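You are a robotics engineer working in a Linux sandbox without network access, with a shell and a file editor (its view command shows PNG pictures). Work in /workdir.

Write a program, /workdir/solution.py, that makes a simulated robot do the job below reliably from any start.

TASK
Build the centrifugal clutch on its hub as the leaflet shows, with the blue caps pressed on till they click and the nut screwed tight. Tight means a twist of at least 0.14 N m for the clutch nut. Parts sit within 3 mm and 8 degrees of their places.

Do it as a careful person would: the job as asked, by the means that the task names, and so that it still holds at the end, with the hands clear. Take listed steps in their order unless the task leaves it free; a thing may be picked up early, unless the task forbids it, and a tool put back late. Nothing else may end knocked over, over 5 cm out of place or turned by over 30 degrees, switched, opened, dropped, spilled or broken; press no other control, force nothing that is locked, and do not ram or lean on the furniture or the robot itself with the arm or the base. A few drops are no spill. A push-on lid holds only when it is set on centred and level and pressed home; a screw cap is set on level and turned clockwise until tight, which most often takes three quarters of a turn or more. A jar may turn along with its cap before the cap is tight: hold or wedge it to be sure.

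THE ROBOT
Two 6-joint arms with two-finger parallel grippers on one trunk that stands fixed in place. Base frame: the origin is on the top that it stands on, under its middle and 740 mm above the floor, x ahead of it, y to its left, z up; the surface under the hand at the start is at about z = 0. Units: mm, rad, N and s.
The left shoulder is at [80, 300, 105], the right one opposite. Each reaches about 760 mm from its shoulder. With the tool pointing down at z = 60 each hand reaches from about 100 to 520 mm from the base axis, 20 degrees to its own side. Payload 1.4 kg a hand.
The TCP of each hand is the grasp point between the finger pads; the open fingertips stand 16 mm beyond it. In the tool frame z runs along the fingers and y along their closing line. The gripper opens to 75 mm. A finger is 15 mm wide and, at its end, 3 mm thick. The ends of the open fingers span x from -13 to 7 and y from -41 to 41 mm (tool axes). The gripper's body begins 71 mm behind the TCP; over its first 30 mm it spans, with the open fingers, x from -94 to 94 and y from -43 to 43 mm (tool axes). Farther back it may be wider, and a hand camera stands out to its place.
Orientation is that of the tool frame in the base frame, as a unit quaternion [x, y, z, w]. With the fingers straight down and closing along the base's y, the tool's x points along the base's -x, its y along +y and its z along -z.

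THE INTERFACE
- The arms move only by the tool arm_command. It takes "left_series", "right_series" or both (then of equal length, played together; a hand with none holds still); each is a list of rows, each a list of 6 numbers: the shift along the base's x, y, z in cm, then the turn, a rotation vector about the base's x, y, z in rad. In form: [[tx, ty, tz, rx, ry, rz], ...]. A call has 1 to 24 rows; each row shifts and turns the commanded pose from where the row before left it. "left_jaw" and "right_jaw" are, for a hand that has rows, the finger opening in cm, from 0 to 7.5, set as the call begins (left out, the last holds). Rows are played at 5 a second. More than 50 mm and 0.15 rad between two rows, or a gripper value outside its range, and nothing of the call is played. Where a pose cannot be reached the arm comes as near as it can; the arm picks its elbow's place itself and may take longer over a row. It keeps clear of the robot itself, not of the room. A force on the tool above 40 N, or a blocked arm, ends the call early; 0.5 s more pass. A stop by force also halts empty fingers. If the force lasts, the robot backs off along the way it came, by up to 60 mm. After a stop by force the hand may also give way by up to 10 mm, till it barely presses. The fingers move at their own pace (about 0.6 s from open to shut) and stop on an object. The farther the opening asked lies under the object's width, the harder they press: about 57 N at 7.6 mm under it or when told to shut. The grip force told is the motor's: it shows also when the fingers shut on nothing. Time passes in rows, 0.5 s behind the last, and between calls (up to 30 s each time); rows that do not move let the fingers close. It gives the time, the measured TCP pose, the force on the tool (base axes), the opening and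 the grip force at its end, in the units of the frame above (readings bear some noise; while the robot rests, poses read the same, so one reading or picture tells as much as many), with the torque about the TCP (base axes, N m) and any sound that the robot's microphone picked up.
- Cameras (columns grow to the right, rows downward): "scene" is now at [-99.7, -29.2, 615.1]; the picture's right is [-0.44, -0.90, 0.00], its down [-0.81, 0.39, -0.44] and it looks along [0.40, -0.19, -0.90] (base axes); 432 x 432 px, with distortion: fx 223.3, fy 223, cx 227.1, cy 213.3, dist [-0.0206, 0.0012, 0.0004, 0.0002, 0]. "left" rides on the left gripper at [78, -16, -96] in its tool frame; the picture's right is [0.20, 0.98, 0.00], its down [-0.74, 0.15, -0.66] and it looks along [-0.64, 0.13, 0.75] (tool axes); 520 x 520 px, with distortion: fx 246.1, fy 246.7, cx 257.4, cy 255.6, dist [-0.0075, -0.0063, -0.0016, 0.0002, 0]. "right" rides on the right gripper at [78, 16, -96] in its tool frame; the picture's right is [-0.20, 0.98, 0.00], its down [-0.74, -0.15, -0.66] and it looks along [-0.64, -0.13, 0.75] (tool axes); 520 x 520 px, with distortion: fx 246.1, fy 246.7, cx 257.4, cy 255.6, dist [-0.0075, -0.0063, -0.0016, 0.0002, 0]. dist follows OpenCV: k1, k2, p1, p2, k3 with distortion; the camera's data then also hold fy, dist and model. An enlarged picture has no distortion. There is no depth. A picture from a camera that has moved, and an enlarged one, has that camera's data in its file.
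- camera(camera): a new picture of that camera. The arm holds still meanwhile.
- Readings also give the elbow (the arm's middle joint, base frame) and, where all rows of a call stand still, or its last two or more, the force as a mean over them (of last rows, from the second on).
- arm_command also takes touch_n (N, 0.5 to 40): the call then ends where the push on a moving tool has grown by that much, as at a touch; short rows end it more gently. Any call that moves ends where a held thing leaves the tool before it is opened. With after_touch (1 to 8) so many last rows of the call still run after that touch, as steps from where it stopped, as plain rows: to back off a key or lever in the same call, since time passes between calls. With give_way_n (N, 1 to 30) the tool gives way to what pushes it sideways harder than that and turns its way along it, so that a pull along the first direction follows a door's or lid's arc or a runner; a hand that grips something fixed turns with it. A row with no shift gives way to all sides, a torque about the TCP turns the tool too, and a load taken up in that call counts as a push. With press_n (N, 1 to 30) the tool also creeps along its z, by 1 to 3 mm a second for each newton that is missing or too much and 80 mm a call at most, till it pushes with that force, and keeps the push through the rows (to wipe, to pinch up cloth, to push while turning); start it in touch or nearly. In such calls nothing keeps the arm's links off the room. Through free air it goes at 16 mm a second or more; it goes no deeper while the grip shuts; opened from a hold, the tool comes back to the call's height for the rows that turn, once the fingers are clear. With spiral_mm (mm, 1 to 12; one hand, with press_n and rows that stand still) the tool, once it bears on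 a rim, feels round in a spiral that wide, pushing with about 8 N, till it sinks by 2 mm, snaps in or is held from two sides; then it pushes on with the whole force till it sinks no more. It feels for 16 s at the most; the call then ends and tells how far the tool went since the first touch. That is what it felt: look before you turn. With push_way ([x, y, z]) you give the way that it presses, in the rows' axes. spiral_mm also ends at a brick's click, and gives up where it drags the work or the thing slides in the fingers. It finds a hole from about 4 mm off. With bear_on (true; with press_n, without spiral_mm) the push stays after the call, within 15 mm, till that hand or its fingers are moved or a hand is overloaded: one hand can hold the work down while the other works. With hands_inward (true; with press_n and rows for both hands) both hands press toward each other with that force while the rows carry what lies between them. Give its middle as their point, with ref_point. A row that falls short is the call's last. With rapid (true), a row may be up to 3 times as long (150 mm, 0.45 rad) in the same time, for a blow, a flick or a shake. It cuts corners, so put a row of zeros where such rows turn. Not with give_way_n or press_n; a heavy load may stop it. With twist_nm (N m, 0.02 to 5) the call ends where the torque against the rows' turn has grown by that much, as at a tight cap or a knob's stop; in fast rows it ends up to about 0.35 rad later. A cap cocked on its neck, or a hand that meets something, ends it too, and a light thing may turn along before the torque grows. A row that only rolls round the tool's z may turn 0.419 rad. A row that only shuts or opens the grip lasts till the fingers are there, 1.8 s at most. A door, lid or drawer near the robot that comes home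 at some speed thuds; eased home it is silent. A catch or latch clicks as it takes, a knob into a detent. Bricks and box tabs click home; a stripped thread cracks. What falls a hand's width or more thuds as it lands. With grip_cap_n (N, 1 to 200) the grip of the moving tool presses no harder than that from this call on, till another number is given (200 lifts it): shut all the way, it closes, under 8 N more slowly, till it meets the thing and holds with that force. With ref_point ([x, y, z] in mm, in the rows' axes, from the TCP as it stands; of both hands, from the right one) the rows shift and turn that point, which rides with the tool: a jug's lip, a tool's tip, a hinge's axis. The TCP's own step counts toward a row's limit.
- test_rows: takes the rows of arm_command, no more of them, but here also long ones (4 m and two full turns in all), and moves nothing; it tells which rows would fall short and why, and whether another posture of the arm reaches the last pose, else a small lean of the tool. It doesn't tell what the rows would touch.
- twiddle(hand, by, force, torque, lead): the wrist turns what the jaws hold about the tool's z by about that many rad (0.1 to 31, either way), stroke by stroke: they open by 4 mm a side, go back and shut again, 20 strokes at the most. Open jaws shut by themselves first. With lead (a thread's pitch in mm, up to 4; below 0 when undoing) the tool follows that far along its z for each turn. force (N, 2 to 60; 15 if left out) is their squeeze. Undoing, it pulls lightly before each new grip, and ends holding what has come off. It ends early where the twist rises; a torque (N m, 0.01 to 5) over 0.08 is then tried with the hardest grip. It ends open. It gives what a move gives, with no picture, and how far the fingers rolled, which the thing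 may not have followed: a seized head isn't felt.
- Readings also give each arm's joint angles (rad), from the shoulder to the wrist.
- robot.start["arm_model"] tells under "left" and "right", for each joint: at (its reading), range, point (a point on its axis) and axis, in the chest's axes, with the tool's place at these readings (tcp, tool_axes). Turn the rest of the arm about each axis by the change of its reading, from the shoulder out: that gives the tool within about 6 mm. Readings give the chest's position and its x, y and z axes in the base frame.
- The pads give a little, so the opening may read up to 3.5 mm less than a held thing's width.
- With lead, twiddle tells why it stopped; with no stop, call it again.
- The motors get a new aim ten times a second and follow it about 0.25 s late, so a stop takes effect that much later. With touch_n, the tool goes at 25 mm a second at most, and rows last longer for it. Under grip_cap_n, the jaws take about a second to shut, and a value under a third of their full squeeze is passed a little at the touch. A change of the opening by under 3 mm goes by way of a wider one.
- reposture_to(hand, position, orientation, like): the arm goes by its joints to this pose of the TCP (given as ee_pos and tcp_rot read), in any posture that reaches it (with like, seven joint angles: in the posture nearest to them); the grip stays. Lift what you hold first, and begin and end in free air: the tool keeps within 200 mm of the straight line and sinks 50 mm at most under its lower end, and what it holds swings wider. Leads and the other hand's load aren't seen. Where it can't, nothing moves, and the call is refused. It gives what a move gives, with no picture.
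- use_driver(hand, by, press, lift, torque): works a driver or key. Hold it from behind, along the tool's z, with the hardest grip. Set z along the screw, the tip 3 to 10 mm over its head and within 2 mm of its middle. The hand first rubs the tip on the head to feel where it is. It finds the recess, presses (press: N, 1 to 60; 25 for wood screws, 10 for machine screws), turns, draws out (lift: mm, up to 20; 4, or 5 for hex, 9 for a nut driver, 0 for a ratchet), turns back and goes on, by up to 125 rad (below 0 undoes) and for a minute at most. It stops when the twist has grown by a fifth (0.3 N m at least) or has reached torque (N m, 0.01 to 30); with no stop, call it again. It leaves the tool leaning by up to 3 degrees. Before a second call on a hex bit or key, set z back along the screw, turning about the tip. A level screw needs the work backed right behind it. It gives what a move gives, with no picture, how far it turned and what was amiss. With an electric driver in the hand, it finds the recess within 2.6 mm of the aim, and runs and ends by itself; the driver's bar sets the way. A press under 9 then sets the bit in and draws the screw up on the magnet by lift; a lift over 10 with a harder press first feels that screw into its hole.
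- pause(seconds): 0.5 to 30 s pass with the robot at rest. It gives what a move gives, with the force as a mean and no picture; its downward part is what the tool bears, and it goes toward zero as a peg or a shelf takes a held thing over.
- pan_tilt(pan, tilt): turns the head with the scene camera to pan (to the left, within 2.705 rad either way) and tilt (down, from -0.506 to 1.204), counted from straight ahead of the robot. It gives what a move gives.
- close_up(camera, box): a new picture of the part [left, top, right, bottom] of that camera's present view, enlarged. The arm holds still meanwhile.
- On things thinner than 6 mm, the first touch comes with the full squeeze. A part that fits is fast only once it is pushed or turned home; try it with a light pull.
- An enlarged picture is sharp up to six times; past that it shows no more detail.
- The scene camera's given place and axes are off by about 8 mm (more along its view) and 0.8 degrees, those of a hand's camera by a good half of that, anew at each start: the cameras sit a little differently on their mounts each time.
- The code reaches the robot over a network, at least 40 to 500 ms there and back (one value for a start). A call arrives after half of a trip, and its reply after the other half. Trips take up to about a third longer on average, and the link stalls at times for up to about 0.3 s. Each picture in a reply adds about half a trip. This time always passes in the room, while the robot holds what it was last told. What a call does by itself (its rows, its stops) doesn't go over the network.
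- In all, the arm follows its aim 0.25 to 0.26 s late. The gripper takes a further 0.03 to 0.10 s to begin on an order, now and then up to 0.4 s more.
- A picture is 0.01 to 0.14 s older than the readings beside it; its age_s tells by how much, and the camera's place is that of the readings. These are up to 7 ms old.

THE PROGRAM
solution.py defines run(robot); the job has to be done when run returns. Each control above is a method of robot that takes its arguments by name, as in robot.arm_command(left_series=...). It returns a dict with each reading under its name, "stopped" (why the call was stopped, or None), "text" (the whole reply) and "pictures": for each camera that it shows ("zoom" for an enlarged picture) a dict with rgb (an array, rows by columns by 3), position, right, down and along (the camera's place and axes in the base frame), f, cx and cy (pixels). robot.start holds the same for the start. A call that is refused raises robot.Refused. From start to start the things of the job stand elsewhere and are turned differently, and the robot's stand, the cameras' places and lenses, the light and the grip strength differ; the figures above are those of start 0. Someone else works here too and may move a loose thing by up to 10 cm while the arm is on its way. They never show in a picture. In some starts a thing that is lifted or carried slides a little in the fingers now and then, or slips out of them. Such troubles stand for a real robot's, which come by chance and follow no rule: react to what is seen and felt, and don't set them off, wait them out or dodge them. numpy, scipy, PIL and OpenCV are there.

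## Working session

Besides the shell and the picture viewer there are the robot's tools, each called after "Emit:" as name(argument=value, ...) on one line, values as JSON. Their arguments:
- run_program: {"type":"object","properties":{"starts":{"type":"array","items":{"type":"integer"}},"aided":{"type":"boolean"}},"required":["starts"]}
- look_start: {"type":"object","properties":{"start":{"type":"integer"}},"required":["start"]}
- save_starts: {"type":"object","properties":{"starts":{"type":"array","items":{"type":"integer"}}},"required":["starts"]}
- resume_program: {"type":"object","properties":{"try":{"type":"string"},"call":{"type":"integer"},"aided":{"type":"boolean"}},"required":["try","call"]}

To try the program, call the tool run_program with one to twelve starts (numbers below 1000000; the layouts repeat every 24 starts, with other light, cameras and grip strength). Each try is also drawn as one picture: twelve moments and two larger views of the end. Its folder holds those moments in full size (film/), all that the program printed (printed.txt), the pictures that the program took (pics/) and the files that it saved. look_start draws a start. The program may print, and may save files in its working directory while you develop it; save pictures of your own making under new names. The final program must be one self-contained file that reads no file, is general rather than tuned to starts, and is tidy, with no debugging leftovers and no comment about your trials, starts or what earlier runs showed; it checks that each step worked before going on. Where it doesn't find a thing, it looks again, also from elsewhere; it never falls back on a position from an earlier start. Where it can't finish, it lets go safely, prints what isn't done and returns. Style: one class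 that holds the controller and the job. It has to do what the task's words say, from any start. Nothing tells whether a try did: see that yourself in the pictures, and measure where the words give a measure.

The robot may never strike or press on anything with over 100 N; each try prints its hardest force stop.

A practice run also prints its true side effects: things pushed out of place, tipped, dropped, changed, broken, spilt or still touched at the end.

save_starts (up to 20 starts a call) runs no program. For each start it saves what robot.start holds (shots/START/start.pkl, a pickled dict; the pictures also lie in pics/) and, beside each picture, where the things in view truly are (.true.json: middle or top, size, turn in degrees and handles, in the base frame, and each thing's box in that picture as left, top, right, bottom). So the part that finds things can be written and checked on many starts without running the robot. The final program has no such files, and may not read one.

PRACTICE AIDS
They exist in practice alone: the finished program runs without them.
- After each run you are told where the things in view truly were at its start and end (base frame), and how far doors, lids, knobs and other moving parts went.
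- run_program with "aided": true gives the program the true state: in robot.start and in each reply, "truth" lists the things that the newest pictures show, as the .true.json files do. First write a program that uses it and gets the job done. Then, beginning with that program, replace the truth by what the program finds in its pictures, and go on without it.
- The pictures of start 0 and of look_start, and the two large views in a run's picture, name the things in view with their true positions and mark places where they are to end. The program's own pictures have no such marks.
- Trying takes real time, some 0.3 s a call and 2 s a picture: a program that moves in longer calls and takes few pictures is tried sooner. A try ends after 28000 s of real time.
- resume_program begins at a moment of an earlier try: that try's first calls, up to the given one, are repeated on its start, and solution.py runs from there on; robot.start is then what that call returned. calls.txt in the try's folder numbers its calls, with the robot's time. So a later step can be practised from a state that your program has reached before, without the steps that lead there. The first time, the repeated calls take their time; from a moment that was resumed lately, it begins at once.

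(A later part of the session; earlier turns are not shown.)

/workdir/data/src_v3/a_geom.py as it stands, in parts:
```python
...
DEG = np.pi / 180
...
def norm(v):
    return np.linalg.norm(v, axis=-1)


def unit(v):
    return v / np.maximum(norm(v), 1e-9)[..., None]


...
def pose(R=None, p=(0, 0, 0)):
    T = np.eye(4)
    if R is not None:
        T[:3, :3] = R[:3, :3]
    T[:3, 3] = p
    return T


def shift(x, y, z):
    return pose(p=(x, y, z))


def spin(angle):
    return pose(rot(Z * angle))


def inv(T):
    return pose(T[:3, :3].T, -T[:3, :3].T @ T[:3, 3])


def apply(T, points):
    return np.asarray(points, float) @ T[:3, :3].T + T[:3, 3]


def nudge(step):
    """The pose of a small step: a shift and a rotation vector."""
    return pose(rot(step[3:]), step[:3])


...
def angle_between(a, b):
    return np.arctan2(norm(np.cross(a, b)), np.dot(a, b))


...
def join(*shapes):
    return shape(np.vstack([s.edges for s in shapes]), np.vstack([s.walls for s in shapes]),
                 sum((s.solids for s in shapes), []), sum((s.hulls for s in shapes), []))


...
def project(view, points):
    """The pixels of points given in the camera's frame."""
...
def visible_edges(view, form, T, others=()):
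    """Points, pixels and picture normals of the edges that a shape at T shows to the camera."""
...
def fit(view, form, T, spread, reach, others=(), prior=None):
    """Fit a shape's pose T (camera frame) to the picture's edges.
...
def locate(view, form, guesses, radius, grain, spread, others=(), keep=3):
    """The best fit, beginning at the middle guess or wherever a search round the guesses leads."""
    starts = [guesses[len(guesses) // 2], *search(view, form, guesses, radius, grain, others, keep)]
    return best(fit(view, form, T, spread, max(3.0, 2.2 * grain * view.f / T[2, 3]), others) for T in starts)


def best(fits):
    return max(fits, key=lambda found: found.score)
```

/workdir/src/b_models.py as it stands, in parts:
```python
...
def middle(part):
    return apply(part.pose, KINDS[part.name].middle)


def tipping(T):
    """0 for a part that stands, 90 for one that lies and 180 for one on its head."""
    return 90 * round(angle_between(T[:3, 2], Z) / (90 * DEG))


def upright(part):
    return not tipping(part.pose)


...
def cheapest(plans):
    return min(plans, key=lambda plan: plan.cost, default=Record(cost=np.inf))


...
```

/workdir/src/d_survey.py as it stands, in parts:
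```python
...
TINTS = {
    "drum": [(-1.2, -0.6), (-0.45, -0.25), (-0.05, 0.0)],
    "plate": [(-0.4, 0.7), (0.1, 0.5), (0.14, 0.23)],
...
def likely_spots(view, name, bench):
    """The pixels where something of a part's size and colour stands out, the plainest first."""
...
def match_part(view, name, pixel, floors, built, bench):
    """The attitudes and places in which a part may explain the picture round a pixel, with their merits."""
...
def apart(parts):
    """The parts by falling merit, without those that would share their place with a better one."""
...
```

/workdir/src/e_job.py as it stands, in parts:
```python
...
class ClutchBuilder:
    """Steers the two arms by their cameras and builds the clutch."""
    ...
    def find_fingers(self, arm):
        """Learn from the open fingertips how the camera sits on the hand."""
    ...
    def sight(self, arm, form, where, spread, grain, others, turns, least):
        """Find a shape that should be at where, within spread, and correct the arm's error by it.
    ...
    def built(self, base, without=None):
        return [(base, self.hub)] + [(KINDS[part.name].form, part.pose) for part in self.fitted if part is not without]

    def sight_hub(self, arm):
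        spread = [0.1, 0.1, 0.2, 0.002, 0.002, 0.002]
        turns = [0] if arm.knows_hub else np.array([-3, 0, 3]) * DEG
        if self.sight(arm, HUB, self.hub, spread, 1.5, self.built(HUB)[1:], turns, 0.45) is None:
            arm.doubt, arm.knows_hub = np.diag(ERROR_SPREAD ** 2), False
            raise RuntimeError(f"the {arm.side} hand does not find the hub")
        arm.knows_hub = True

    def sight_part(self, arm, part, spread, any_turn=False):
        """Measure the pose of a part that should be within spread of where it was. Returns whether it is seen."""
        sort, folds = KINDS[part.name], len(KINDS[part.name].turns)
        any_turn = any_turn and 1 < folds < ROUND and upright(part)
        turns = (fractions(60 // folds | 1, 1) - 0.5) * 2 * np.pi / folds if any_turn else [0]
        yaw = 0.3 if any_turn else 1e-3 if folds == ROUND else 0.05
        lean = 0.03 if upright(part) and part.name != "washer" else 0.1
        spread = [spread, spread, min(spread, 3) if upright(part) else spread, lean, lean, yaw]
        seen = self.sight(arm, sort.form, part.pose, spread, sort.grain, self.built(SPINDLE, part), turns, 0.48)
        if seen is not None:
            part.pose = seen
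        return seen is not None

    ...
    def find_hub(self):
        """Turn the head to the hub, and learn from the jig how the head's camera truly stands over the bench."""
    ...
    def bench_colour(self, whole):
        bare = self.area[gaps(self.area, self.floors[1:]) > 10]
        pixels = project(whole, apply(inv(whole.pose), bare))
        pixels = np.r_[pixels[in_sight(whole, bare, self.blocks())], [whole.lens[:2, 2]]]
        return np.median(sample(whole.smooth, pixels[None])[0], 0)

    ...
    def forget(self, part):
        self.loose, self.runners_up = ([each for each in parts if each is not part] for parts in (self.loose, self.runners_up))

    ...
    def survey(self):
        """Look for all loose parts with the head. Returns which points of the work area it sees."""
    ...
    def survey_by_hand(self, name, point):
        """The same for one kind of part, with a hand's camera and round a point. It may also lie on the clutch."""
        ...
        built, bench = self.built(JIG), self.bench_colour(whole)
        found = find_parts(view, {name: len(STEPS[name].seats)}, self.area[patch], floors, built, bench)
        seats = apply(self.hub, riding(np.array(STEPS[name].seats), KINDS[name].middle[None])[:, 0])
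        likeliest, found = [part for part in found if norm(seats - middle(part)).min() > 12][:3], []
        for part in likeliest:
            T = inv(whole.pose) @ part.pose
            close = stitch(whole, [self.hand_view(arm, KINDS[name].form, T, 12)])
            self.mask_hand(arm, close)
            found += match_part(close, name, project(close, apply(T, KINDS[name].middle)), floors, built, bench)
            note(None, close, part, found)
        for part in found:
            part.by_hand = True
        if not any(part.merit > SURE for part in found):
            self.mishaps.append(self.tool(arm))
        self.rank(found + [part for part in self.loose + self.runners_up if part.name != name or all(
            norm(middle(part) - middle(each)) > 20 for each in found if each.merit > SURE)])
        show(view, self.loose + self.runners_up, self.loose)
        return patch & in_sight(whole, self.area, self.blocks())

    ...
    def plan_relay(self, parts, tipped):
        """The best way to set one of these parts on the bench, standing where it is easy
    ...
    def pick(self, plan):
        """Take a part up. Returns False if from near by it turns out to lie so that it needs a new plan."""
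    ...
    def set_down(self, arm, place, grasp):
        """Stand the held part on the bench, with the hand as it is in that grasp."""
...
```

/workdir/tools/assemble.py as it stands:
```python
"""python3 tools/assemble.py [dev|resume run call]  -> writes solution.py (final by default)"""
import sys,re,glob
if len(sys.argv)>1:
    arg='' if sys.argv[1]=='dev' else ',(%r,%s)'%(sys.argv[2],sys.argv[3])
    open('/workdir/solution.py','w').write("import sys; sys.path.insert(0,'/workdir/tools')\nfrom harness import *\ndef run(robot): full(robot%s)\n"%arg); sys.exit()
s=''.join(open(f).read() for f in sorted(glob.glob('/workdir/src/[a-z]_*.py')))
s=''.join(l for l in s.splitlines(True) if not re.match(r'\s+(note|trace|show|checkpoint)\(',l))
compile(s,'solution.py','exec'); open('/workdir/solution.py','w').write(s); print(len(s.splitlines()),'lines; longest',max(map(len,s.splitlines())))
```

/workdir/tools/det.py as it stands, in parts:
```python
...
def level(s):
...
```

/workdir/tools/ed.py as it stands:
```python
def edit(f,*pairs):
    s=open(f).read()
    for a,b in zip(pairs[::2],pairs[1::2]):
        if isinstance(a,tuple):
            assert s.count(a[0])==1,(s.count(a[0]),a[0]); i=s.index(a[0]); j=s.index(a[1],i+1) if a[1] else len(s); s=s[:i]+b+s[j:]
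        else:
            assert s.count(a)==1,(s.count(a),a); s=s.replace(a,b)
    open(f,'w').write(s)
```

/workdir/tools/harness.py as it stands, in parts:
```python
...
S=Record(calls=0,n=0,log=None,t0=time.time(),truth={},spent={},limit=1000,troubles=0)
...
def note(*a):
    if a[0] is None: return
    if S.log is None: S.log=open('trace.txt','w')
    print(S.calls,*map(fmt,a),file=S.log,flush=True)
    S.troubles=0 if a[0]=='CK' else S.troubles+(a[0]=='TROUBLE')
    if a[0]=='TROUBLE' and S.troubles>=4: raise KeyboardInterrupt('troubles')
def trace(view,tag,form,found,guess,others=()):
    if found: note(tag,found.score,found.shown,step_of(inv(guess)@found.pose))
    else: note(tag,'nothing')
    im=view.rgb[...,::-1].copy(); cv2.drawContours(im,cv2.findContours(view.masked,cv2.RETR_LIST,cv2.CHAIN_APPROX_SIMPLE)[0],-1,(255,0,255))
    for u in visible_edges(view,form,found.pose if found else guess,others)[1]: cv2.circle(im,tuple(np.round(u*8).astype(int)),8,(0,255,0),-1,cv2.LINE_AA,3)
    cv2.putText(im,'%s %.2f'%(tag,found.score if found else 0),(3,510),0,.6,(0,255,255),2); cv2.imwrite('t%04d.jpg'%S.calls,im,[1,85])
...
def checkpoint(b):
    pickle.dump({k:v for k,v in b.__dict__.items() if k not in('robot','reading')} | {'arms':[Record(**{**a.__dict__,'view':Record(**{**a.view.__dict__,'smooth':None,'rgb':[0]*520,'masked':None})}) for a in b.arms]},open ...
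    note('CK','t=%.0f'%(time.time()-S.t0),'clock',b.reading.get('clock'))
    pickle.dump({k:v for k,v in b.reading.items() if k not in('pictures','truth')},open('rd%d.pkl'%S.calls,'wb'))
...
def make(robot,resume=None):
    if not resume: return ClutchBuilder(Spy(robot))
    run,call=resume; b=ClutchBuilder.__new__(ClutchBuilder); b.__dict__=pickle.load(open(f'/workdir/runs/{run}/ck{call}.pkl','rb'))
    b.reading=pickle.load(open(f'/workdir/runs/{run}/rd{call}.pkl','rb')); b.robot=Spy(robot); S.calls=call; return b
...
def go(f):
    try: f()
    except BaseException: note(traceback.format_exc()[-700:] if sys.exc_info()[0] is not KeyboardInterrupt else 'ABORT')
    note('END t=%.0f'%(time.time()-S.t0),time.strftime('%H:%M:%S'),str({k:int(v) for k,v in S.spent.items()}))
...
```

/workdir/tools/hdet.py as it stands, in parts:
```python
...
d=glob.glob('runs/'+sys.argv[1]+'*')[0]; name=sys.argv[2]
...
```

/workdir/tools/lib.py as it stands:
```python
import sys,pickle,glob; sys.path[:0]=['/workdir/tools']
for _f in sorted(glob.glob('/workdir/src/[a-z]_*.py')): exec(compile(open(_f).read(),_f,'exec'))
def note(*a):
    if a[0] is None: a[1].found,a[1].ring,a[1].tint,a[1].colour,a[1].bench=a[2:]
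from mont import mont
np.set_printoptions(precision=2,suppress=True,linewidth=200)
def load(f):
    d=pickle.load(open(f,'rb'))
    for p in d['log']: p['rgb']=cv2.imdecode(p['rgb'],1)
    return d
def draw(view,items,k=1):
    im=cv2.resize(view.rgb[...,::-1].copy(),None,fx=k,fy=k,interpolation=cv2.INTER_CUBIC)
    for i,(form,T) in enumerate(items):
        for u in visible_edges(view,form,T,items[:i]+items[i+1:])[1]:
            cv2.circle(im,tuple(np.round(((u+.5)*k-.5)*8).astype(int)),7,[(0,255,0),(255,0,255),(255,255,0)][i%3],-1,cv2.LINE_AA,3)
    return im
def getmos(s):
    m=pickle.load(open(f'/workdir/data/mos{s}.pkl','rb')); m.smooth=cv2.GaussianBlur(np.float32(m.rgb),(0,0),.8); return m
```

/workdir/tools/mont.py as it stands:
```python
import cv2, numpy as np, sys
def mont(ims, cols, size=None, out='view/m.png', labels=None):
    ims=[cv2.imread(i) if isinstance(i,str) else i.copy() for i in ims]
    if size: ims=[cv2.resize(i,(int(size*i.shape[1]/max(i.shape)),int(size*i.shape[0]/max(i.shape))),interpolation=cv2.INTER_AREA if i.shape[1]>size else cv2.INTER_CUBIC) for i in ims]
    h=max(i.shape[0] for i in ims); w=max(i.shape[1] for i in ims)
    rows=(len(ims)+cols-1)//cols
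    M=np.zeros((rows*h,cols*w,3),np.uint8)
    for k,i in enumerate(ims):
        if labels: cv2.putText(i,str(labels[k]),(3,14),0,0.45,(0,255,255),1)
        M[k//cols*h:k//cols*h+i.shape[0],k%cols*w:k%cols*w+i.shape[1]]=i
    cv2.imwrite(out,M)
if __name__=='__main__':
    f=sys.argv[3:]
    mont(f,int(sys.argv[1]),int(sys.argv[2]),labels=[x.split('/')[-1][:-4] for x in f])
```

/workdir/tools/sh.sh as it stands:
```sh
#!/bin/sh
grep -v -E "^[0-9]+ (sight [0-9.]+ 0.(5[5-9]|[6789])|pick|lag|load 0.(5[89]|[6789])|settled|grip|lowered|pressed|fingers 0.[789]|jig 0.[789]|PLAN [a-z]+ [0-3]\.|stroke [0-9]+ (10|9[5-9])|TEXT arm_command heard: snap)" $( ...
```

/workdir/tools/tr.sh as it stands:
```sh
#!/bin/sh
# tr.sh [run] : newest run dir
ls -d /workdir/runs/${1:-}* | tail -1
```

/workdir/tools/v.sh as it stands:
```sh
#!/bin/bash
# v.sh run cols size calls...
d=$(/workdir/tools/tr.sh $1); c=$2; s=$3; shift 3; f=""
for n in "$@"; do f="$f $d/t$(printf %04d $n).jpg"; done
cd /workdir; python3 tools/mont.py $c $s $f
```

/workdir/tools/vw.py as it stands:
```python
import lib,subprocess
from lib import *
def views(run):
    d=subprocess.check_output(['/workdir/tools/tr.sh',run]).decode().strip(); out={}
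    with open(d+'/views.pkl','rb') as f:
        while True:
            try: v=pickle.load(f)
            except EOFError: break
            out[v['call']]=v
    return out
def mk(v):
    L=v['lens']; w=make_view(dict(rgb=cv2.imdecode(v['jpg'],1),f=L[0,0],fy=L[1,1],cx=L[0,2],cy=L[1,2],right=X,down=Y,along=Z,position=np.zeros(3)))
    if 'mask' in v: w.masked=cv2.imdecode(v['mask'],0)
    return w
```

```bash
cd /workdir && cat > /tmp/e1.py <<'EOF'
import sys; sys.path.insert(0,'/workdir/tools')
from ed import edit
edit('tools/harness.py',"    if a[0] is None: return\n","""    if a[0] is None:
        if not hasattr(a[1],'rgb'): a[1].dbg=(a[2].score,a[2].shown,a[3],a[4]); return
        view,p,f=a[1:]; f=sorted([q for q in f if norm(middle(q)-middle(p))<10],key=lambda q:-q.merit); im=view.rgb[...,::-1].copy()
        pickle.dump((Record(**{**view.__dict__,'smooth':None}),p),open('cl%d.pkl'%S.calls,'wb'))
        for q in f[:1]:
            for u in visible_edges(view,KINDS[p.name].form,inv(view.pose)@q.pose)[1]: cv2.circle(im,tuple(np.round(u*8).astype(int)),8,(0,255,0),-1,cv2.LINE_AA,3)
        cv2.imwrite('t%04d.jpg'%S.calls,im)
        other=[q for q in f if angle_between(q.pose[:3,2],f[0].pose[:3,2])>1]
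        return note('close',p.name,p.merit,tipping(p.pose),'->',*([f[0].merit,tipping(f[0].pose),*f[0].dbg] if f else []),*(['other',other[0].merit] if other else []))
""")
EOF
python3 /tmp/e1.py; cat > solution.py <<'EOF'
import sys; sys.path.insert(0,'/workdir/tools')
from harness import *
def run(robot):
    b=make(robot)
    def f():
        for arm in b.arms: b.find_fingers(arm)
        b.find_hub(); b.survey(); checkpoint(b)
        done=set()
        for p in sorted(list(b.loose)+list(b.runners_up)[:4],key=lambda p:middle(p)[1]):
            key=(p.name,upright(p),any(p is q for q in b.loose),middle(p)[1]>0)
            if key in done: continue
            done.add(key); note('LOOK',p.name,p.merit,middle(p)); b.survey_by_hand(p.name,middle(p)); b.mishaps=[]
        for name in ('bush','damper','cap'):
            for _ in range(4):
                ps=[p for p in b.loose if p.name==name and not upright(p)]
                if not ps: break
                plan=cheapest([b.plan_relay(ps,0),b.plan_relay(ps,90)]); note('RELAY',name,plan.cost,tipping(plan.place),plan.place[:3,2])
                if b.pick(plan):
                    b.set_down(plan.arm,plan.place,plan.putting); p=[p for p in b.loose+b.runners_up if p.pose is plan.place][0]; b.forget(p); b.survey_by_hand(name,middle(p))
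                    note('AT',*[middle(q)-middle(p) for q in b.loose if q.name==name],*[q.pose[:3,2] for q in b.loose if q.name==name])
    go(f)
EOF
```

```text
(no output)
```

Emit:
run_program(starts=[36], aided=true)

```text
start 36: the program ran to its end; ended at 195 s after 168 calls; force stops 0; side effects: none; picture: runs/039_start36/film.png
truly, at the start (base frame, mm): clutch shoe middle [137.0, 31.0, 8.0], turned -158.0 degrees; bronze pivot bush middle [275.0, 208.0, 17.0], turned 168.0 degrees; rubber damper middle [289.0, 313.0, 16.0], turned -23.0 degrees; clutch shoe middle [448.0, 138.0, 8.0], turned -111.0 degrees; bronze pivot bush middle [309.0, 157.0, 6.0], turned -175.0 degrees; rubber damper middle [414.0, 303.0, 7.0], turned -119.0 degrees; clutch shoe middle [502.0, -182.0, 8.0], turned 54.0 degrees; side plate middle [229.0, -111.0, 6.0], turned -133.0 degrees; needle bearing middle [395.0, -46.0, 24.0], turned 72.0 degrees; sprocket drum middle [374.0, -333.0, 24.0], turned 41.0 degrees; thrust washer middle [316.0, 240.0, 16.0], turned -95.0 degrees; blue retaining cap middle [360.0, 167.0, 5.0], turned 103.0 degrees; blue retaining cap middle [271.0, 440.0, 5.0], turned -164.0 degrees; clutch nut middle [340.0, -52.0, 8.0], turned 73.0 degrees; clutch leaflet middle [615.0, 130.0, 133.0], turned -90.0 degrees; cylinder head middle [445.0, -555.0, 12.0], turned -90.0 degrees
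truly, at the end (base frame, mm): bronze pivot bush middle [206.0, 26.0, 8.0], turned 101.0 degrees; rubber damper middle [260.0, 257.0, 16.0], turned 114.0 degrees; clutch shoe middle [137.0, 31.0, 8.0], turned -158.0 degrees; bronze pivot bush middle [275.0, 208.0, 17.0], turned 168.0 degrees; rubber damper middle [289.0, 313.0, 16.0], turned -23.0 degrees; clutch shoe middle [448.0, 138.0, 8.0], turned -111.0 degrees; bronze pivot bush middle [171.0, 82.0, 8.0], turned 33.0 degrees; clutch shoe middle [502.0, -182.0, 8.0], turned 54.0 degrees; side plate middle [229.0, -111.0, 6.0], turned -133.0 degrees; needle bearing middle [395.0, -46.0, 24.0], turned 72.0 degrees; sprocket drum middle [374.0, -333.0, 24.0], turned 41.0 degrees; thrust washer middle [316.0, 240.0, 16.0], turned -95.0 degrees; blue retaining cap middle [360.0, 167.0, 5.0], turned 103.0 degrees; blue retaining cap middle [277.0, 136.0, 13.0], turned -119.0 degrees; clutch nut middle [340.0, -52.0, 8.0], turned 73.0 degrees; clutch leaflet middle [615.0, 130.0, 133.0], turned -90.0 degrees
```

```bash
cd /workdir && d=$(tools/tr.sh 039_start36); grep -v -E "lag|SURVEY" $d/trace.txt | cut -c1-170; grep SURVEY $d/trace.txt | head -1
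```

```text
1 fingers 0.85 1.00 [-3.2 7.5 2.9 -0.1 -0.0 0.0]
2 fingers 0.80 0.99 [-0.1 0.7 -2.8 -0.1 0.0 0.1]
12 jig 0.83 1.00 [0.0 0.0 0.0 0.0 0.0 0.0]
28 CK t=27 clock 9.00
28 LOOK drum 0.77 [375.9 -334.6 24.1]
30 sight 20.0 0.86 1.00 [-5.4 5.3 -1.2 0.4 0.5 -0.1]
36 LOOK shoe 0.89 [505.7 -181.7 7.8]
44 close shoe 0.85 0 -> 0.85 0 0.85 1.00 1.00 0.00
44 LOOK plate 0.94 [232.7 -111.1 4.8]
52 close plate 0.86 0 -> 0.82 0 0.82 1.00 1.00 0.00
52 LOOK nut 0.86 [344.6 -52.7 7.5]
60 close nut 0.83 0 -> 0.95 0 0.95 1.00 1.00 0.00
60 LOOK bearing 0.96 [399.3 -47.2 24.0]
68 close bearing 0.91 0 -> 0.90 0 0.90 1.00 1.00 0.00
68 LOOK bush 0.80 [210.9 26.6 8.0]
76 close bush 0.69 0 -> 0.88 0 0.88 1.00 1.00 0.00 other 0.39
76 LOOK shoe 0.89 [139.7 30.1 7.8]
84 close shoe 0.91 0 -> 0.89 0 0.89 1.00 1.00 0.00
84 LOOK cap 0.81 [282.5 136.7 13.0]
87 sight 20.1 0.45 0.96 [-19.6 -23.7 12.6 -1.6 0.5 2.3]
95 close cap 0.73 180 -> 0.55 0 0.55 1.00 1.00 0.00 other 0.49
96 close cap 0.61 0 -> 0.66 0 0.66 0.85 1.00 0.00
96 LOOK bush 0.67 [314.1 157.5 6.0]
104 close bush 0.56 90 -> 0.45 90 0.45 0.88 1.00 0.00
105 close bush 0.49 0 -> 0.35 90 0.36 0.93 1.00 0.18
106 close bush 0.46 0 -> 0.41 0 0.41 1.00 1.00 0.00
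106 LOOK cap 0.91 [366.0 167.3 5.0]
114 close cap 0.70 0 -> 0.35 0 0.35 0.86 1.00 0.00
115 close cap 0.69 180 -> 0.44 180 0.44 1.00 1.00 0.00
115 LOOK washer 0.77 [322.9 241.2 15.5]
123 close washer 0.67 0 -> 0.47 0 0.47 1.00 1.00 0.00
123 LOOK damper 0.86 [266.2 258.6 15.4]
131 close damper 0.75 0 -> 0.44 0 0.44 1.00 1.00 0.00 other 0.36
132 close damper 0.58 0 -> 0.43 0 0.43 1.00 1.00 0.02
133 close damper 0.55 0 -> 0.41 0 0.41 1.00 1.00 0.00
133 RELAY bush 4.93 0 [0.0 0.0 1.0]
135 sight 5.4 0.59 1.00 [-5.6 -1.5 -8.5 -1.3 3.3 -0.0]
137 sight 2.1 0.59 1.00 [-2.5 0.7 -1.5 -2.8 1.5 0.1]
141 pick bush [-2.3 -0.3 -2.5 0.3 -1.1 0.2]
142 grip 10.40 31.40
144 load 0.52 0.68 [0.7 -3.6 -1.8 -0.5 0.2 -0.0]
158 close bush 0.67 0 -> 0.59 0 0.59 1.00 1.00 0.00 other 0.47
159 close bush 0.55 0 -> 0.37 0 0.37 0.91 1.00 0.00
160 close bush 0.51 0 -> 0.57 0 0.57 1.00 1.00 0.00
160 AT [51.0 -73.8 0.0] [121.8 109.1 8.6] [36.0 -81.7 0.0] [0.0 0.0 1.0] [0.0 0.0 1.0] [-0.0 0.0 1.0]
160 RELAY cap 7.56 90 [-0.9 -0.5 0.0]
162 sight 5.3 0.52 1.00 [-2.3 -10.8 2.2 0.8 4.8 -0.0]
164 sight 2.0 0.65 1.00 [-3.5 -4.5 -4.0 0.8 0.5 -0.2]
168 pick cap [-3.4 2.6 -1.2 -0.9 -3.7 0.7]
168 Traceback (most recent call last):
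  File "/workdir/tools/harness.py", line 69, in go
    try: f()
         ~^^
  File "solution.py", line 18, in f
    if b.pick(plan):
       ~~~~~~^^^^^^
  File "/workdir/src/e_job.py", line 526, in pick
    raise RuntimeError(f"the fingers do not get round the {part.name}")
RuntimeError: the fingers do not get round the cap

168 END t=248 22:46:31 {'close_up': 102, 'arm_command': 66, 'pan_tilt': 1, 'camera': 19}
28 SURVEY 17 cap 0.91T bush 0.67T
```

```bash
cd /workdir && tools/v.sh 039_start36 3 600 87 30 36
```

```text
(no output)
```

View /workdir/view/m.png

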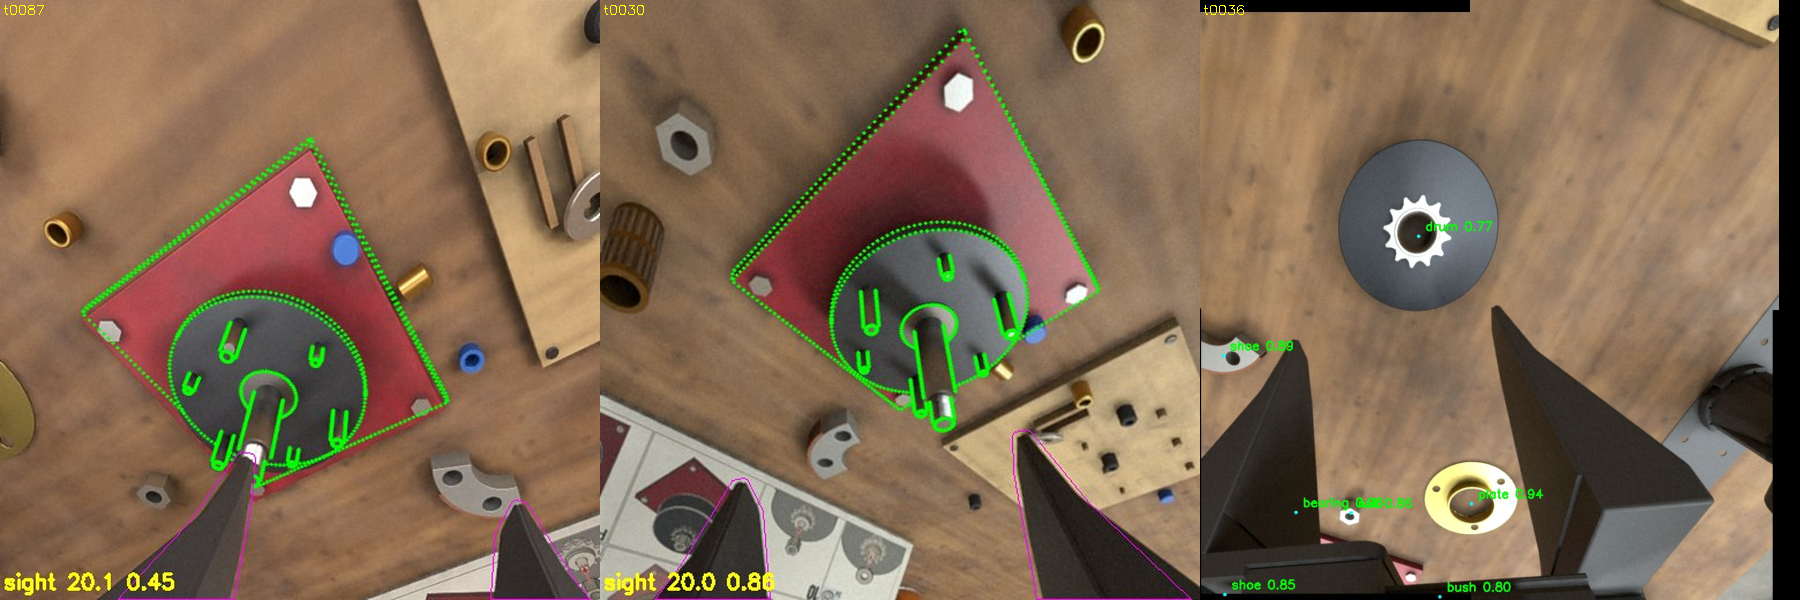

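```bash
cd /workdir && cat > tools/firstsight.py <<'EOF'
from vw import *
import glob,multiprocessing,time
cv2.setNumThreads(1)
def job(a):
    run,v=a; w=mk(v); rng=np.random.default_rng(1); lee=np.array([28,28,20,.06,.06,.06])
    truth=best(fit(w,HUB,v['found'].pose,lee,r) for r in (4,10,16,24)); o=[]; t0=time.time()
    for k in range(8):
        g=nudge(np.r_[rng.normal(0,6,3),rng.normal(0,2.8*DEG,3)])@truth.pose
        gs=[shift(*unit(g[:3,3])*d)@g@spin(t*DEG) for d in np.arange(-8,9)*5 for t in (-3,0,3)]
        f=locate(w,HUB,gs,63,1.5,lee,(),keep=4)
        o.append('%.2f'%f.score+('' if f.score>truth.score-.05 else '>'+'/'.join('%.2f'%fit(w,HUB,f.pose,lee,r*w.f/g[2,3]).score for r in (3.3,6,10))))
    print(run,v['call'],'%.2f'%truth.score,' '.join(o),'%.0fs'%(time.time()-t0),flush=True)
J=[(d[5:8],v) for d in sorted(glob.glob('runs/03*')) if glob.glob(d+'/views.pkl') for v in views(d[5:]).values() if v['tag'].startswith('sight 2') and len(v['tag'])==10 and v['call']<160]
multiprocessing.Pool(2).map(job,J,1)
EOF
timeout 550 python3 tools/firstsight.py; sed -i 's/,floors,others,bench/,floors,built,bench/' tools/*.py; python3 tools/hdet.py 039_start36 drum 36 2>&1 | head -3
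```

```text
036 33 0.88 0.81>0.88/0.88/0.88 0.88 0.88 0.88 0.88 0.81>0.88/0.88/0.88 0.88 0.88 5s
036 34 0.81 0.57>0.76/0.81/0.80 0.82 0.82 0.53>0.79/0.80/0.80 0.76 0.49>0.82/0.81/0.81 0.82 0.82 5s
037 34 0.83 0.71>0.83/0.83/0.83 0.83 0.83 0.55>0.58/0.83/0.83 0.83 0.51>0.83/0.83/0.83 0.83 0.83 5s
037 153 0.81 0.80 0.81 0.81 0.72>0.81/0.81/0.81 0.81 0.38>0.44/0.76/0.81 0.79 0.81 5s
039 30 0.86 0.87 0.86 0.86 0.86 0.86 0.50>0.86/0.86/0.86 0.86 0.86 5s
039 87 0.87 0.74>0.87/0.87/0.87 0.87 0.87 0.83 0.87 0.76>0.87/0.87/0.87 0.87 0.87 5s
36 1s []
Traceback (most recent call last):
  File "/workdir/tools/hdet.py", line 16, in <module>
```

```bash
cd /workdir && cat > /tmp/e1.py <<'EOF'
import sys; sys.path.insert(0,'/workdir/tools')
from ed import edit
edit('src/a_geom.py',
'''    return best(fit(view, form, T, spread, max(3.0, 2.2 * grain * view.f / T[2, 3]), others) for T in starts)
''','''    reach = max(3.0, 2.2 * grain * view.f / starts[0][2, 3])
    found = best(fit(view, form, T, spread, reach, others) for T in starts)
    return best([found, fit(view, form, found.pose, spread, 3 * reach, others)]) if radius > 10 else found
''')
edit('src/e_job.py',
'''        turns = [0] if arm.knows_hub else np.array([-3, 0, 3]) * DEG
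        if self.sight(arm, HUB, self.hub, spread, 1.5, self.built(HUB)[1:], turns, 0.45) is None:''',
'''        turns, least = ([0], 0.5) if arm.knows_hub else (np.array([-3, 0, 3]) * DEG, 0.62)
        if self.sight(arm, HUB, self.hub, spread, 1.5, self.built(HUB)[1:], turns, least) is None:''')
EOF
python3 /tmp/e1.py; cat > /tmp/a.py <<'EOF'
import sys; sys.path.insert(0,'/workdir/tools')
from det import *
from vw import views
d='runs/039_start36'; m,hub,_=level(d+'/sv36.pkl'); b=ClutchBuilder.__new__(ClutchBuilder); b.__dict__=pickle.load(open(d+'/ck28.pkl','rb'))
bench=b.bench_colour(m); print(bench,m.rgb.shape)
p=[p for p in b.loose if p.name=='drum'][0]; px=project(m,apply(inv(m.pose),middle(p))); print(px)
print([s.round() for s in islice(likely_spots(m,'drum',bench),12)])
for q in match_part(m,'drum',px,b.floors,b.built(JIG),bench): print(q.merit,q.found.score,q.found.shown,q.ring,q.tint,q.__dict__.get('colour'))
for r in ('035','036_start48','037_start81'):
    V=views(r); s=np.array([v['found'].score for v in V.values() if v['name']=='hub' and v['tag'].startswith('sight')]); print(r,np.sort(s)[:8].round(2),np.median(s))
EOF
python3 /tmp/a.py; cat tools/offline.py | head -20
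```

```text
[149.94 121.21  94.9 ] (1045, 1010, 3)
[381.78 411.38]
[array([736., 823.]), array([ 72., 765.]), array([ 159., 1025.]), array([621., 679.]), array([332., 448.]), array([ 621., 1025.]), array([996., 650.]), array([303., 274.]), array([188., 621.]), array([332., 996.]), array([910., 852.]), array([910.,  14.])]
0.15047240399698003 0.7641070383020311 1.0 1.0 1.2747267066367316 [100.99 106.28 110.9 ]
0.14106143122371742 0.717978178695485 1.0 1.0 1.2756346259268447 [101.02 106.32 110.94]
035 [0.54 0.71 0.75 0.75 0.75 0.75 0.76 0.76] 0.8175108215732734
036_start48 [0.25 0.64 0.7  0.71 0.72 0.72 0.73 0.74] 0.8211233252854153
037_start81 [0.71 0.71 0.72 0.72 0.72 0.73 0.73 0.75] 0.828912323095857
from lib import *
import lib
TRUTH=pickle.load(open('/workdir/data/truth.pkl','rb')); HUBS=pickle.load(open('/workdir/data/hubobs.pkl','rb'))
def tpose(t):
    k=t['kind']; T=shift(*t['centre'])@spin(t['yaw']*DEG)
    if k=='shoe': return T@shift(-21.21,-26.57,-8)@spin(13.4*DEG)
    return T@shift(0,0,-round(KINDS[k].height/2+.01+.4*(k=='plate')))@spin(30*DEG*(k=='nut'))
def builder(s):
    b=ClutchBuilder(Record(start=pickle.load(open(f'/workdir/shots/{s}/start.pkl','rb'))))
    b.hub=on_bench(HUBS[s]['W']@spin(-HUBS[s]['phase']-BASE_YAW)); b.floors,b.fixtures=jig_blocks(b.hub); sc=scenery_blocks(b.hub@spin(BASE_YAW)@shift(215,0,0)); b.fixtures+=sc; b.area=work_area(b.hub,sc)
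    b.loose=[Record(name=t['kind'],pose=tpose(t),tilt=t['tilt']) for t in TRUTH[s] if t['kind'] in KINDS]
    return b
```

```bash
cd /workdir && sed -i 's/"drum": \[(-1.2, -0.6), (-0.45, -0.25)/"drum": [(-1.2, -0.1), (-0.55, -0.25)/' src/d_survey.py && sed -i "s/if key in done: continue/if key in done or middle(p)[1]<50 and p.name!='drum': continue/" solution.py
```

```text
(no output)
```

Emit:
run_program(starts=[36], aided=true)

```text
start 36: the program ran to its end; ended at 239 s after 186 calls; force stops 0; side effects: none; picture: runs/040_start36/film.png
truly, at the start (base frame, mm): clutch shoe middle [137.0, 31.0, 8.0], turned -158.0 degrees; bronze pivot bush middle [275.0, 208.0, 17.0], turned 168.0 degrees; rubber damper middle [289.0, 313.0, 16.0], turned -23.0 degrees; clutch shoe middle [448.0, 138.0, 8.0], turned -111.0 degrees; bronze pivot bush middle [309.0, 157.0, 6.0], turned -175.0 degrees; rubber damper middle [414.0, 303.0, 7.0], turned -119.0 degrees; clutch shoe middle [502.0, -182.0, 8.0], turned 54.0 degrees; side plate middle [229.0, -111.0, 6.0], turned -133.0 degrees; needle bearing middle [395.0, -46.0, 24.0], turned 72.0 degrees; sprocket drum middle [374.0, -333.0, 24.0], turned 41.0 degrees; thrust washer middle [316.0, 240.0, 16.0], turned -95.0 degrees; blue retaining cap middle [360.0, 167.0, 5.0], turned 103.0 degrees; blue retaining cap middle [271.0, 440.0, 5.0], turned -164.0 degrees; clutch nut middle [340.0, -52.0, 8.0], turned 73.0 degrees; clutch leaflet middle [615.0, 130.0, 133.0], turned -90.0 degrees; cylinder head middle [445.0, -555.0, 12.0], turned -90.0 degrees
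truly, at the end (base frame, mm): bronze pivot bush middle [200.0, 36.0, 8.0], turned 102.0 degrees; rubber damper middle [260.0, 257.0, 16.0], turned 114.0 degrees; clutch shoe middle [137.0, 31.0, 8.0], turned -158.0 degrees; bronze pivot bush middle [275.0, 208.0, 17.0], turned 168.0 degrees; rubber damper middle [289.0, 313.0, 16.0], turned -23.0 degrees; clutch shoe middle [448.0, 138.0, 8.0], turned -111.0 degrees; bronze pivot bush middle [163.0, 100.0, 8.0], turned 31.0 degrees; clutch shoe middle [502.0, -182.0, 8.0], turned 54.0 degrees; side plate middle [229.0, -111.0, 6.0], turned -133.0 degrees; needle bearing middle [395.0, -46.0, 24.0], turned 72.0 degrees; sprocket drum middle [374.0, -333.0, 24.0], turned 41.0 degrees; thrust washer middle [316.0, 240.0, 16.0], turned -95.0 degrees; blue retaining cap middle [198.0, -19.0, 5.0], turned -59.0 degrees; blue retaining cap middle [271.0, 440.0, 5.0], turned -164.0 degrees; blue retaining cap middle [277.0, 136.0, 13.0], turned -119.0 degrees; clutch nut middle [340.0, -52.0, 8.0], turned 73.0 degrees
```

```bash
cd /workdir && d=$(tools/tr.sh 040_start36); grep -v -E "lag|SURVEY" $d/trace.txt | cut -c1-170; grep SURVEY $d/trace.txt | head -1
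```

```text
1 fingers 0.86 1.00 [-3.2 7.5 2.9 -0.1 -0.0 0.1]
2 fingers 0.81 0.99 [-0.1 0.7 -2.8 -0.2 0.0 0.1]
12 jig 0.84 1.00 [0.0 0.0 0.0 0.0 0.0 0.0]
28 CK t=30 clock 9.00
28 LOOK drum 0.81 [376.2 -334.6 24.1]
30 sight 20.0 0.87 1.00 [-5.1 4.5 -1.2 0.3 0.5 -0.2]
37 close drum 0.75 0 -> 0.80 0 0.80 1.00 1.00 0.00
37 LOOK shoe 0.85 [453.4 134.8 7.8]
41 sight 20.1 0.87 0.96 [-19.8 -29.0 13.4 -8.1 0.5 1.9]
49 close shoe 0.91 0 -> 0.86 0 0.86 1.00 1.00 0.00
49 LOOK cap 0.81 [282.5 136.7 13.0]
57 close cap 0.84 180 -> 0.67 180 0.73 1.00 1.00 0.29 other 0.57
58 close cap 0.75 0 -> 0.91 0 0.91 1.00 1.00 0.00 other 0.68
58 LOOK bush 0.74 [314.3 157.6 6.0]
66 close bush 0.77 0 -> 0.91 0 0.91 1.00 1.00 0.00
67 close bush 0.73 90 -> 0.77 90 0.77 0.92 1.00 0.00
67 LOOK cap 0.91 [365.9 167.3 5.0]
75 close cap 0.92 0 -> 0.95 0 0.95 1.00 1.00 0.00 other 0.65
76 close cap 0.82 180 -> 0.76 180 0.76 1.00 1.00 0.00 other 0.63
76 LOOK bush 0.79 [281.8 209.1 16.6]
84 close bush 0.79 90 -> 0.65 90 0.65 1.00 1.00 0.00
85 close bush 0.71 0 -> 0.89 0 0.89 1.00 1.00 0.00 other 0.37
85 LOOK washer 0.73 [322.7 241.2 15.5]
93 close washer 0.81 0 -> 0.87 0 0.87 1.00 1.00 0.00
93 LOOK damper 0.87 [266.1 258.6 15.4]
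101 close damper 0.86 0 -> 0.72 0 0.72 1.00 1.00 0.00 other 0.55
102 close damper 0.84 0 -> 0.81 0 0.81 1.00 1.00 0.00 other 0.42
103 close damper 0.84 0 -> 0.85 0 0.85 1.00 1.00 0.03
103 LOOK damper 0.86 [421.1 303.0 6.8]
111 close damper 0.84 0 -> 0.86 0 0.87 1.00 1.00 0.08
111 RELAY bush 4.41 0 [0.0 0.0 1.0]
113 sight 5.4 0.89 1.00 [-0.3 4.7 -0.5 -1.0 -0.4 -0.0]
115 sight 2.1 0.64 1.00 [-0.1 -1.4 -0.3 -4.8 -1.4 0.0]
119 pick bush [-1.1 0.2 -0.2 0.1 -0.8 0.4]
120 grip 10.40 31.70
122 load 0.67 0.55 [-0.2 0.3 -1.4 1.0 0.4 0.0]
136 close bush 0.74 0 -> 0.70 0 0.70 1.00 1.00 0.00
137 close bush 0.67 0 -> 0.92 0 0.92 1.00 1.00 0.00
138 close bush 0.66 0 -> 0.67 0 0.80 0.59 1.00 0.00 other 0.49
138 AT [6.7 -2.6 0.0] [122.1 106.4 8.6] [50.2 -77.6 0.0] [-0.0 -0.0 1.0] [-0.0 0.0 1.0] [-0.0 -0.0 1.0]
138 RELAY cap 7.16 90 [-0.9 -0.5 0.0]
140 sight 5.3 0.62 1.00 [0.5 4.9 -1.4 3.7 0.1 -0.0]
142 sight 1.8 0.65 1.00 [-0.7 -1.3 -0.4 0.4 -0.4 -0.0]
146 pick cap [-1.7 0.7 -1.4 -0.8 -0.7 0.2]
147 grip 12.10 31.10
149 load 0.61 0.66 [0.5 -0.1 2.6 -0.6 -0.1 -0.0]
164 close cap 0.77 90 -> 0.64 90 0.64 1.00 1.00 0.00 other 0.45
164 AT [139.5 197.3 6.4] [138.0 501.9 -1.6] [4.9 -1.0 0.0] [0.0 0.0 1.0] [-0.0 0.0 1.0] [-0.9 -0.5 0.0]
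164 RELAY cap 2.75 0 [0.0 0.0 1.0]
166 sight 5.8 0.85 1.00 [0.4 -0.4 -1.5 -2.6 0.5 0.1]
168 sight 2.7 0.90 1.00 [0.0 0.1 0.1 -0.0 -0.1 -0.0]
170 pick cap [-0.7 0.5 0.0 -0.2 -0.5 0.2]
171 grip 12.20 34.10
173 load 0.85 0.53 [0.1 0.6 -1.3 1.0 -0.2 0.0]
186 close cap 0.72 0 -> 0.90 0 0.90 1.00 1.00 0.00 other 0.67
186 AT [79.5 157.3 8.0] [1.3 -0.0 0.0] [78.0 461.9 0.0] [0.0 0.0 1.0] [0.0 -0.0 1.0] [-0.0 0.0 1.0]
186 END t=274 22:52:30 {'close_up': 94, 'arm_command': 101, 'pan_tilt': 1, 'camera': 17}
28 SURVEY 17 cap 0.91T bush 0.74T
```

```bash
cd /workdir && cat > /tmp/e1.py <<'EOF'
import sys; sys.path.insert(0,'/workdir/tools')
from ed import edit
edit('src/e_job.py',
'''            found += match_part(close, name, project(close, apply(T, KINDS[name].middle)), floors, built, bench)
            note(None, close, part, found)
        for part in found:
            part.by_hand = True
''','''            again = apart(match_part(close, name, project(close, apply(T, KINDS[name].middle)), floors, built, bench))
            note(None, close, part, again)
            found += [Record(name=name, pose=each.pose, merit=max(each.merit, part.merit), by_hand=True)
                      for each in again[:1] if each.merit > LIKELY]
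''',
'''        seen = self.sight(arm, sort.form, part.pose, spread, sort.grain, self.built(SPINDLE, part), turns, 0.48)
''','''        least = 0.38 if part.name == "damper" else 0.48  # black rubber has faint edges
        seen = self.sight(arm, sort.form, part.pose, spread, sort.grain, self.built(SPINDLE, part), turns, least)
''')
EOF
python3 /tmp/e1.py; python3 tools/assemble.py dev
```

```text
(no output)
```

Emit:
run_program(starts=[31,70])

```text
start 31: the program ran to its end; ended at 1209 s after 781 calls; force stops 0; side effects: none; picture: runs/041_start31/film.png
truly, at the start (base frame, mm): rubber damper middle [343.0, 192.0, 16.0], turned -172.0 degrees; clutch shoe middle [167.0, -109.0, 8.0], turned -148.0 degrees; clutch shoe middle [446.0, -37.0, 8.0], turned 164.0 degrees; clutch shoe middle [405.0, -194.0, 8.0], turned 31.0 degrees; needle bearing middle [448.0, 123.0, 24.0], turned 12.0 degrees; sprocket drum middle [532.0, -397.0, 24.0], turned 85.0 degrees; thrust washer middle [342.0, 108.0, 11.0], turned -76.0 degrees; blue retaining cap middle [471.0, -183.0, 5.0], turned 116.0 degrees; clutch nut middle [63.0, 165.0, 8.0], turned -70.0 degrees; hand cleaner tin middle [665.0, 320.0, 50.0], turned -100.0 degrees; clutch leaflet middle [616.0, -67.0, 133.0], turned -88.0 degrees; rusty recoil spring middle [570.0, 570.0, 7.0], turned -90.0 degrees; scrap tray middle [170.0, 565.0, 14.0], turned -90.0 degrees; gasket set carton middle [675.0, -580.0, 55.0], turned -94.0 degrees; cylinder head middle [445.0, -705.0, 12.0], turned -90.0 degrees; copper head gasket middle [258.0, -710.0, 18.0], turned -90.0 degrees
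truly, at the end (base frame, mm): needle bearing middle [310.0, -80.0, 65.0], turned -34.0 degrees; sprocket drum middle [309.0, -81.0, 65.0], turned 74.0 degrees; thrust washer middle [310.0, -80.0, 91.0], turned 66.0 degrees; clutch nut middle [310.0, -80.0, 100.0], turned 45.0 degrees
Trying again: a cap has not clicked.
Trying again: a cap has not clicked.
Trying again: a cap has not clicked.
Trying again: the drum is not where it was seen.
Trying again: the right hand does not find the hub.

start 70: the program ran to its end; ended at 947 s after 616 calls; force stops 0; side effects: none; picture: runs/041_start70/film.png
truly, at the start (base frame, mm): bronze pivot bush middle [103.0, 178.0, 8.0], turned 98.0 degrees; clutch shoe middle [165.0, -275.0, 8.0], turned -154.0 degrees; bronze pivot bush middle [106.0, -107.0, 8.0], turned 10.0 degrees; rubber damper middle [338.0, 320.0, 7.0], turned 31.0 degrees; clutch shoe middle [464.0, -42.0, 8.0], turned -39.0 degrees; rubber damper middle [254.0, 266.0, 7.0], turned 26.0 degrees; clutch shoe middle [415.0, -309.0, 8.0], turned -31.0 degrees; side plate middle [287.0, -564.0, 6.0], turned -31.0 degrees; needle bearing middle [311.0, 79.0, 33.0], turned 167.0 degrees; sprocket drum middle [447.0, -447.0, 24.0], turned 49.0 degrees; thrust washer middle [298.0, 30.0, 19.0], turned -90.0 degrees; blue retaining cap middle [204.0, 254.0, 5.0], turned 167.0 degrees; clutch nut middle [152.0, -39.0, 8.0], turned -43.0 degrees; hand cleaner tin middle [665.0, 270.0, 50.0], turned -100.0 degrees; rusty recoil spring middle [570.0, 520.0, 7.0], turned -90.0 degrees; clutch leaflet middle [626.0, -91.0, 133.0], turned -90.0 degrees
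truly, at the end (base frame, mm): rubber damper middle [283.0, -156.0, 46.0], turned -31.0 degrees; sprocket drum middle [310.0, -131.0, 65.0], turned -16.0 degrees; thrust washer middle [310.0, -130.0, 91.0], turned 175.0 degrees; clutch nut middle [310.0, -130.0, 100.0], turned 44.0 degrees
```

```bash
cd /workdir; tools/sh.sh 041_start31; tools/sh.sh 041_start70
```

```text
28 SURVEY 17 bush 0.82T bush 0.78T
65:bush[-0.1 0.0 0.8] 
73 close bush 0.87 90 -> 0.83 90 0.83 1.00 1.00 0.00
73 SURVEY 16 bush 0.87Th bush 0.78T
73 PLAN bush inf 4.44
98 close bush 0.77 90 -> 0.46 90 0.46 0.89 1.00 0.00
98 SURVEY 15 bush 0.60
106 close bush 0.72 0 -> 0.80 0 0.85 1.00 1.00 0.23
106 SURVEY 15 bush 0.80h
128:bush[-0.8 0.0 1.6] 
145 SURVEY 15 bush 0.64T
153 close bush 0.82 90 -> 0.86 90 0.86 0.92 1.00 0.00
153 SURVEY 15 bush 0.86Th
153 PLAN bush inf 2.71
178 close bush 0.70 0 -> 0.82 0 0.88 1.00 1.00 0.26
178 SURVEY 15 bush 0.82h
207:bush[-0.3 -0.3 1.4] 232:damper[-0.8 0.1 1.2] 254:damper[-0.0 -0.0 1.1] 284:damper[-0.7 -0.1 1.1] 309:shoe[-0.6 0.7 -0.1] 334:shoe[-0.3 0.3 -0.2] 358:shoe[0.5 0.3 -0.5] 382:plate[-0.1 0.6 0.7] 403:cap[0.1 -0.3 2.3] 436:cap[0.2 0.1 1.8] 465:cap[0.4 -0.0 2.6] 
477 TROUBLE a cap has not clicked
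493 TROUBLE a cap has not clicked
508 TROUBLE a cap has not clicked
529 SURVEY 4 
536 close bearing 0.91 0 -> 0.92 0 0.92 1.00 1.00 0.00
536 SURVEY 4 bearing 0.92h
536 PLAN bearing 5.20 5.20
564:bearing[-0.2 0.4 0.1] 
567 sight 5.2 0.07 0.99 [-8.3 11.1 -6.4 -0.1 -1.5 6.3]
567 TROUBLE the drum is not where it was seen
587 SURVEY 3 
599 load 0.57 0.94 [-0.1 0.2 0.0 0.3 0.8 -0.5]
619 sight 1.2 0.49 0.21 [0.1 0.1 -0.2 -0.0 0.2 -0.1]
619 TROUBLE the right hand does not find the hub
625:drum[-1.2 -1.8 -0.3] 
651 sight 0.6 0.20 0.38 [0.1 0.0 -0.1 0.3 -0.0 -0.0]
651:washer[-0.1 0.2 2.5] 
651 PLAN nut inf 4.43
691 pulled 101.78 [-2.3 -1.1 -5.5]
696:nut[-0.1 0.3 9.9] 
766 TEXT arm_command stopped in row 8 (right hand): the torque grew by the amount asked; the commanded pose is now the measured one
767 stroke 8 94.49 18.30 0.10 0.31 [0.8 0.0 0.6]
772 TEXT arm_command stopped in row 3 (right hand): the torque grew by the amount asked; the commanded pose is now the measured one
773 stroke 3 93.72 17.90 0.10 0.41 [0.0 -1.6 -0.7]
778 UNDONE ['a cap was pressed but not heard to click']
781 END t=1143 23:12:15 {'close_up': 232, 'arm_command': 807, 'pan_tilt': 1, 'camera': 13}
35 SURVEY 17 washer 0.63
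66:bush[-0.7 0.1 1.7] 88:bush[-0.2 -0.0 1.3] 117:bush[-0.5 -0.3 1.6] 144:damper[-0.2 -0.5 1.0] 175:damper[0.2 0.0 0.4] 207:damper[0.1 0.1 0.7] 246:shoe[0.0 1.0 -0.1] 270:shoe[-0.9 -0.0 -0.2] 
270 PLAN shoe inf 11.32
310:shoe[0.9 -0.5 -0.4] 335:plate[-0.4 -0.2 0.6] 359:cap[0.3 0.1 1.9] 388:cap[-0.4 -0.2 2.0] 423:cap[-0.0 -0.0 1.7] 456:bearing[0.1 -0.3 1.2] 481:drum[-0.5 -0.6 -0.3] 
515 sight 0.6 0.15 0.38 [-0.1 -0.1 -0.0 0.0 -0.1 -0.0]
515:washer[-0.3 -0.4 2.2] 
533 pulled 101.79 [-2.6 -1.6 -7.1]
538:nut[0.6 0.0 9.3] 
608 TEXT arm_command stopped in row 8 (right hand): the torque grew by the amount asked; the commanded pose is now the measured one
609 stroke 8 94.23 18.30 0.04 0.39 [2.1 -0.3 1.3]
613 UNDONE []
616 END t=938 23:08:52 {'close_up': 175, 'arm_command': 697, 'pan_tilt': 1, 'camera': 4}
```

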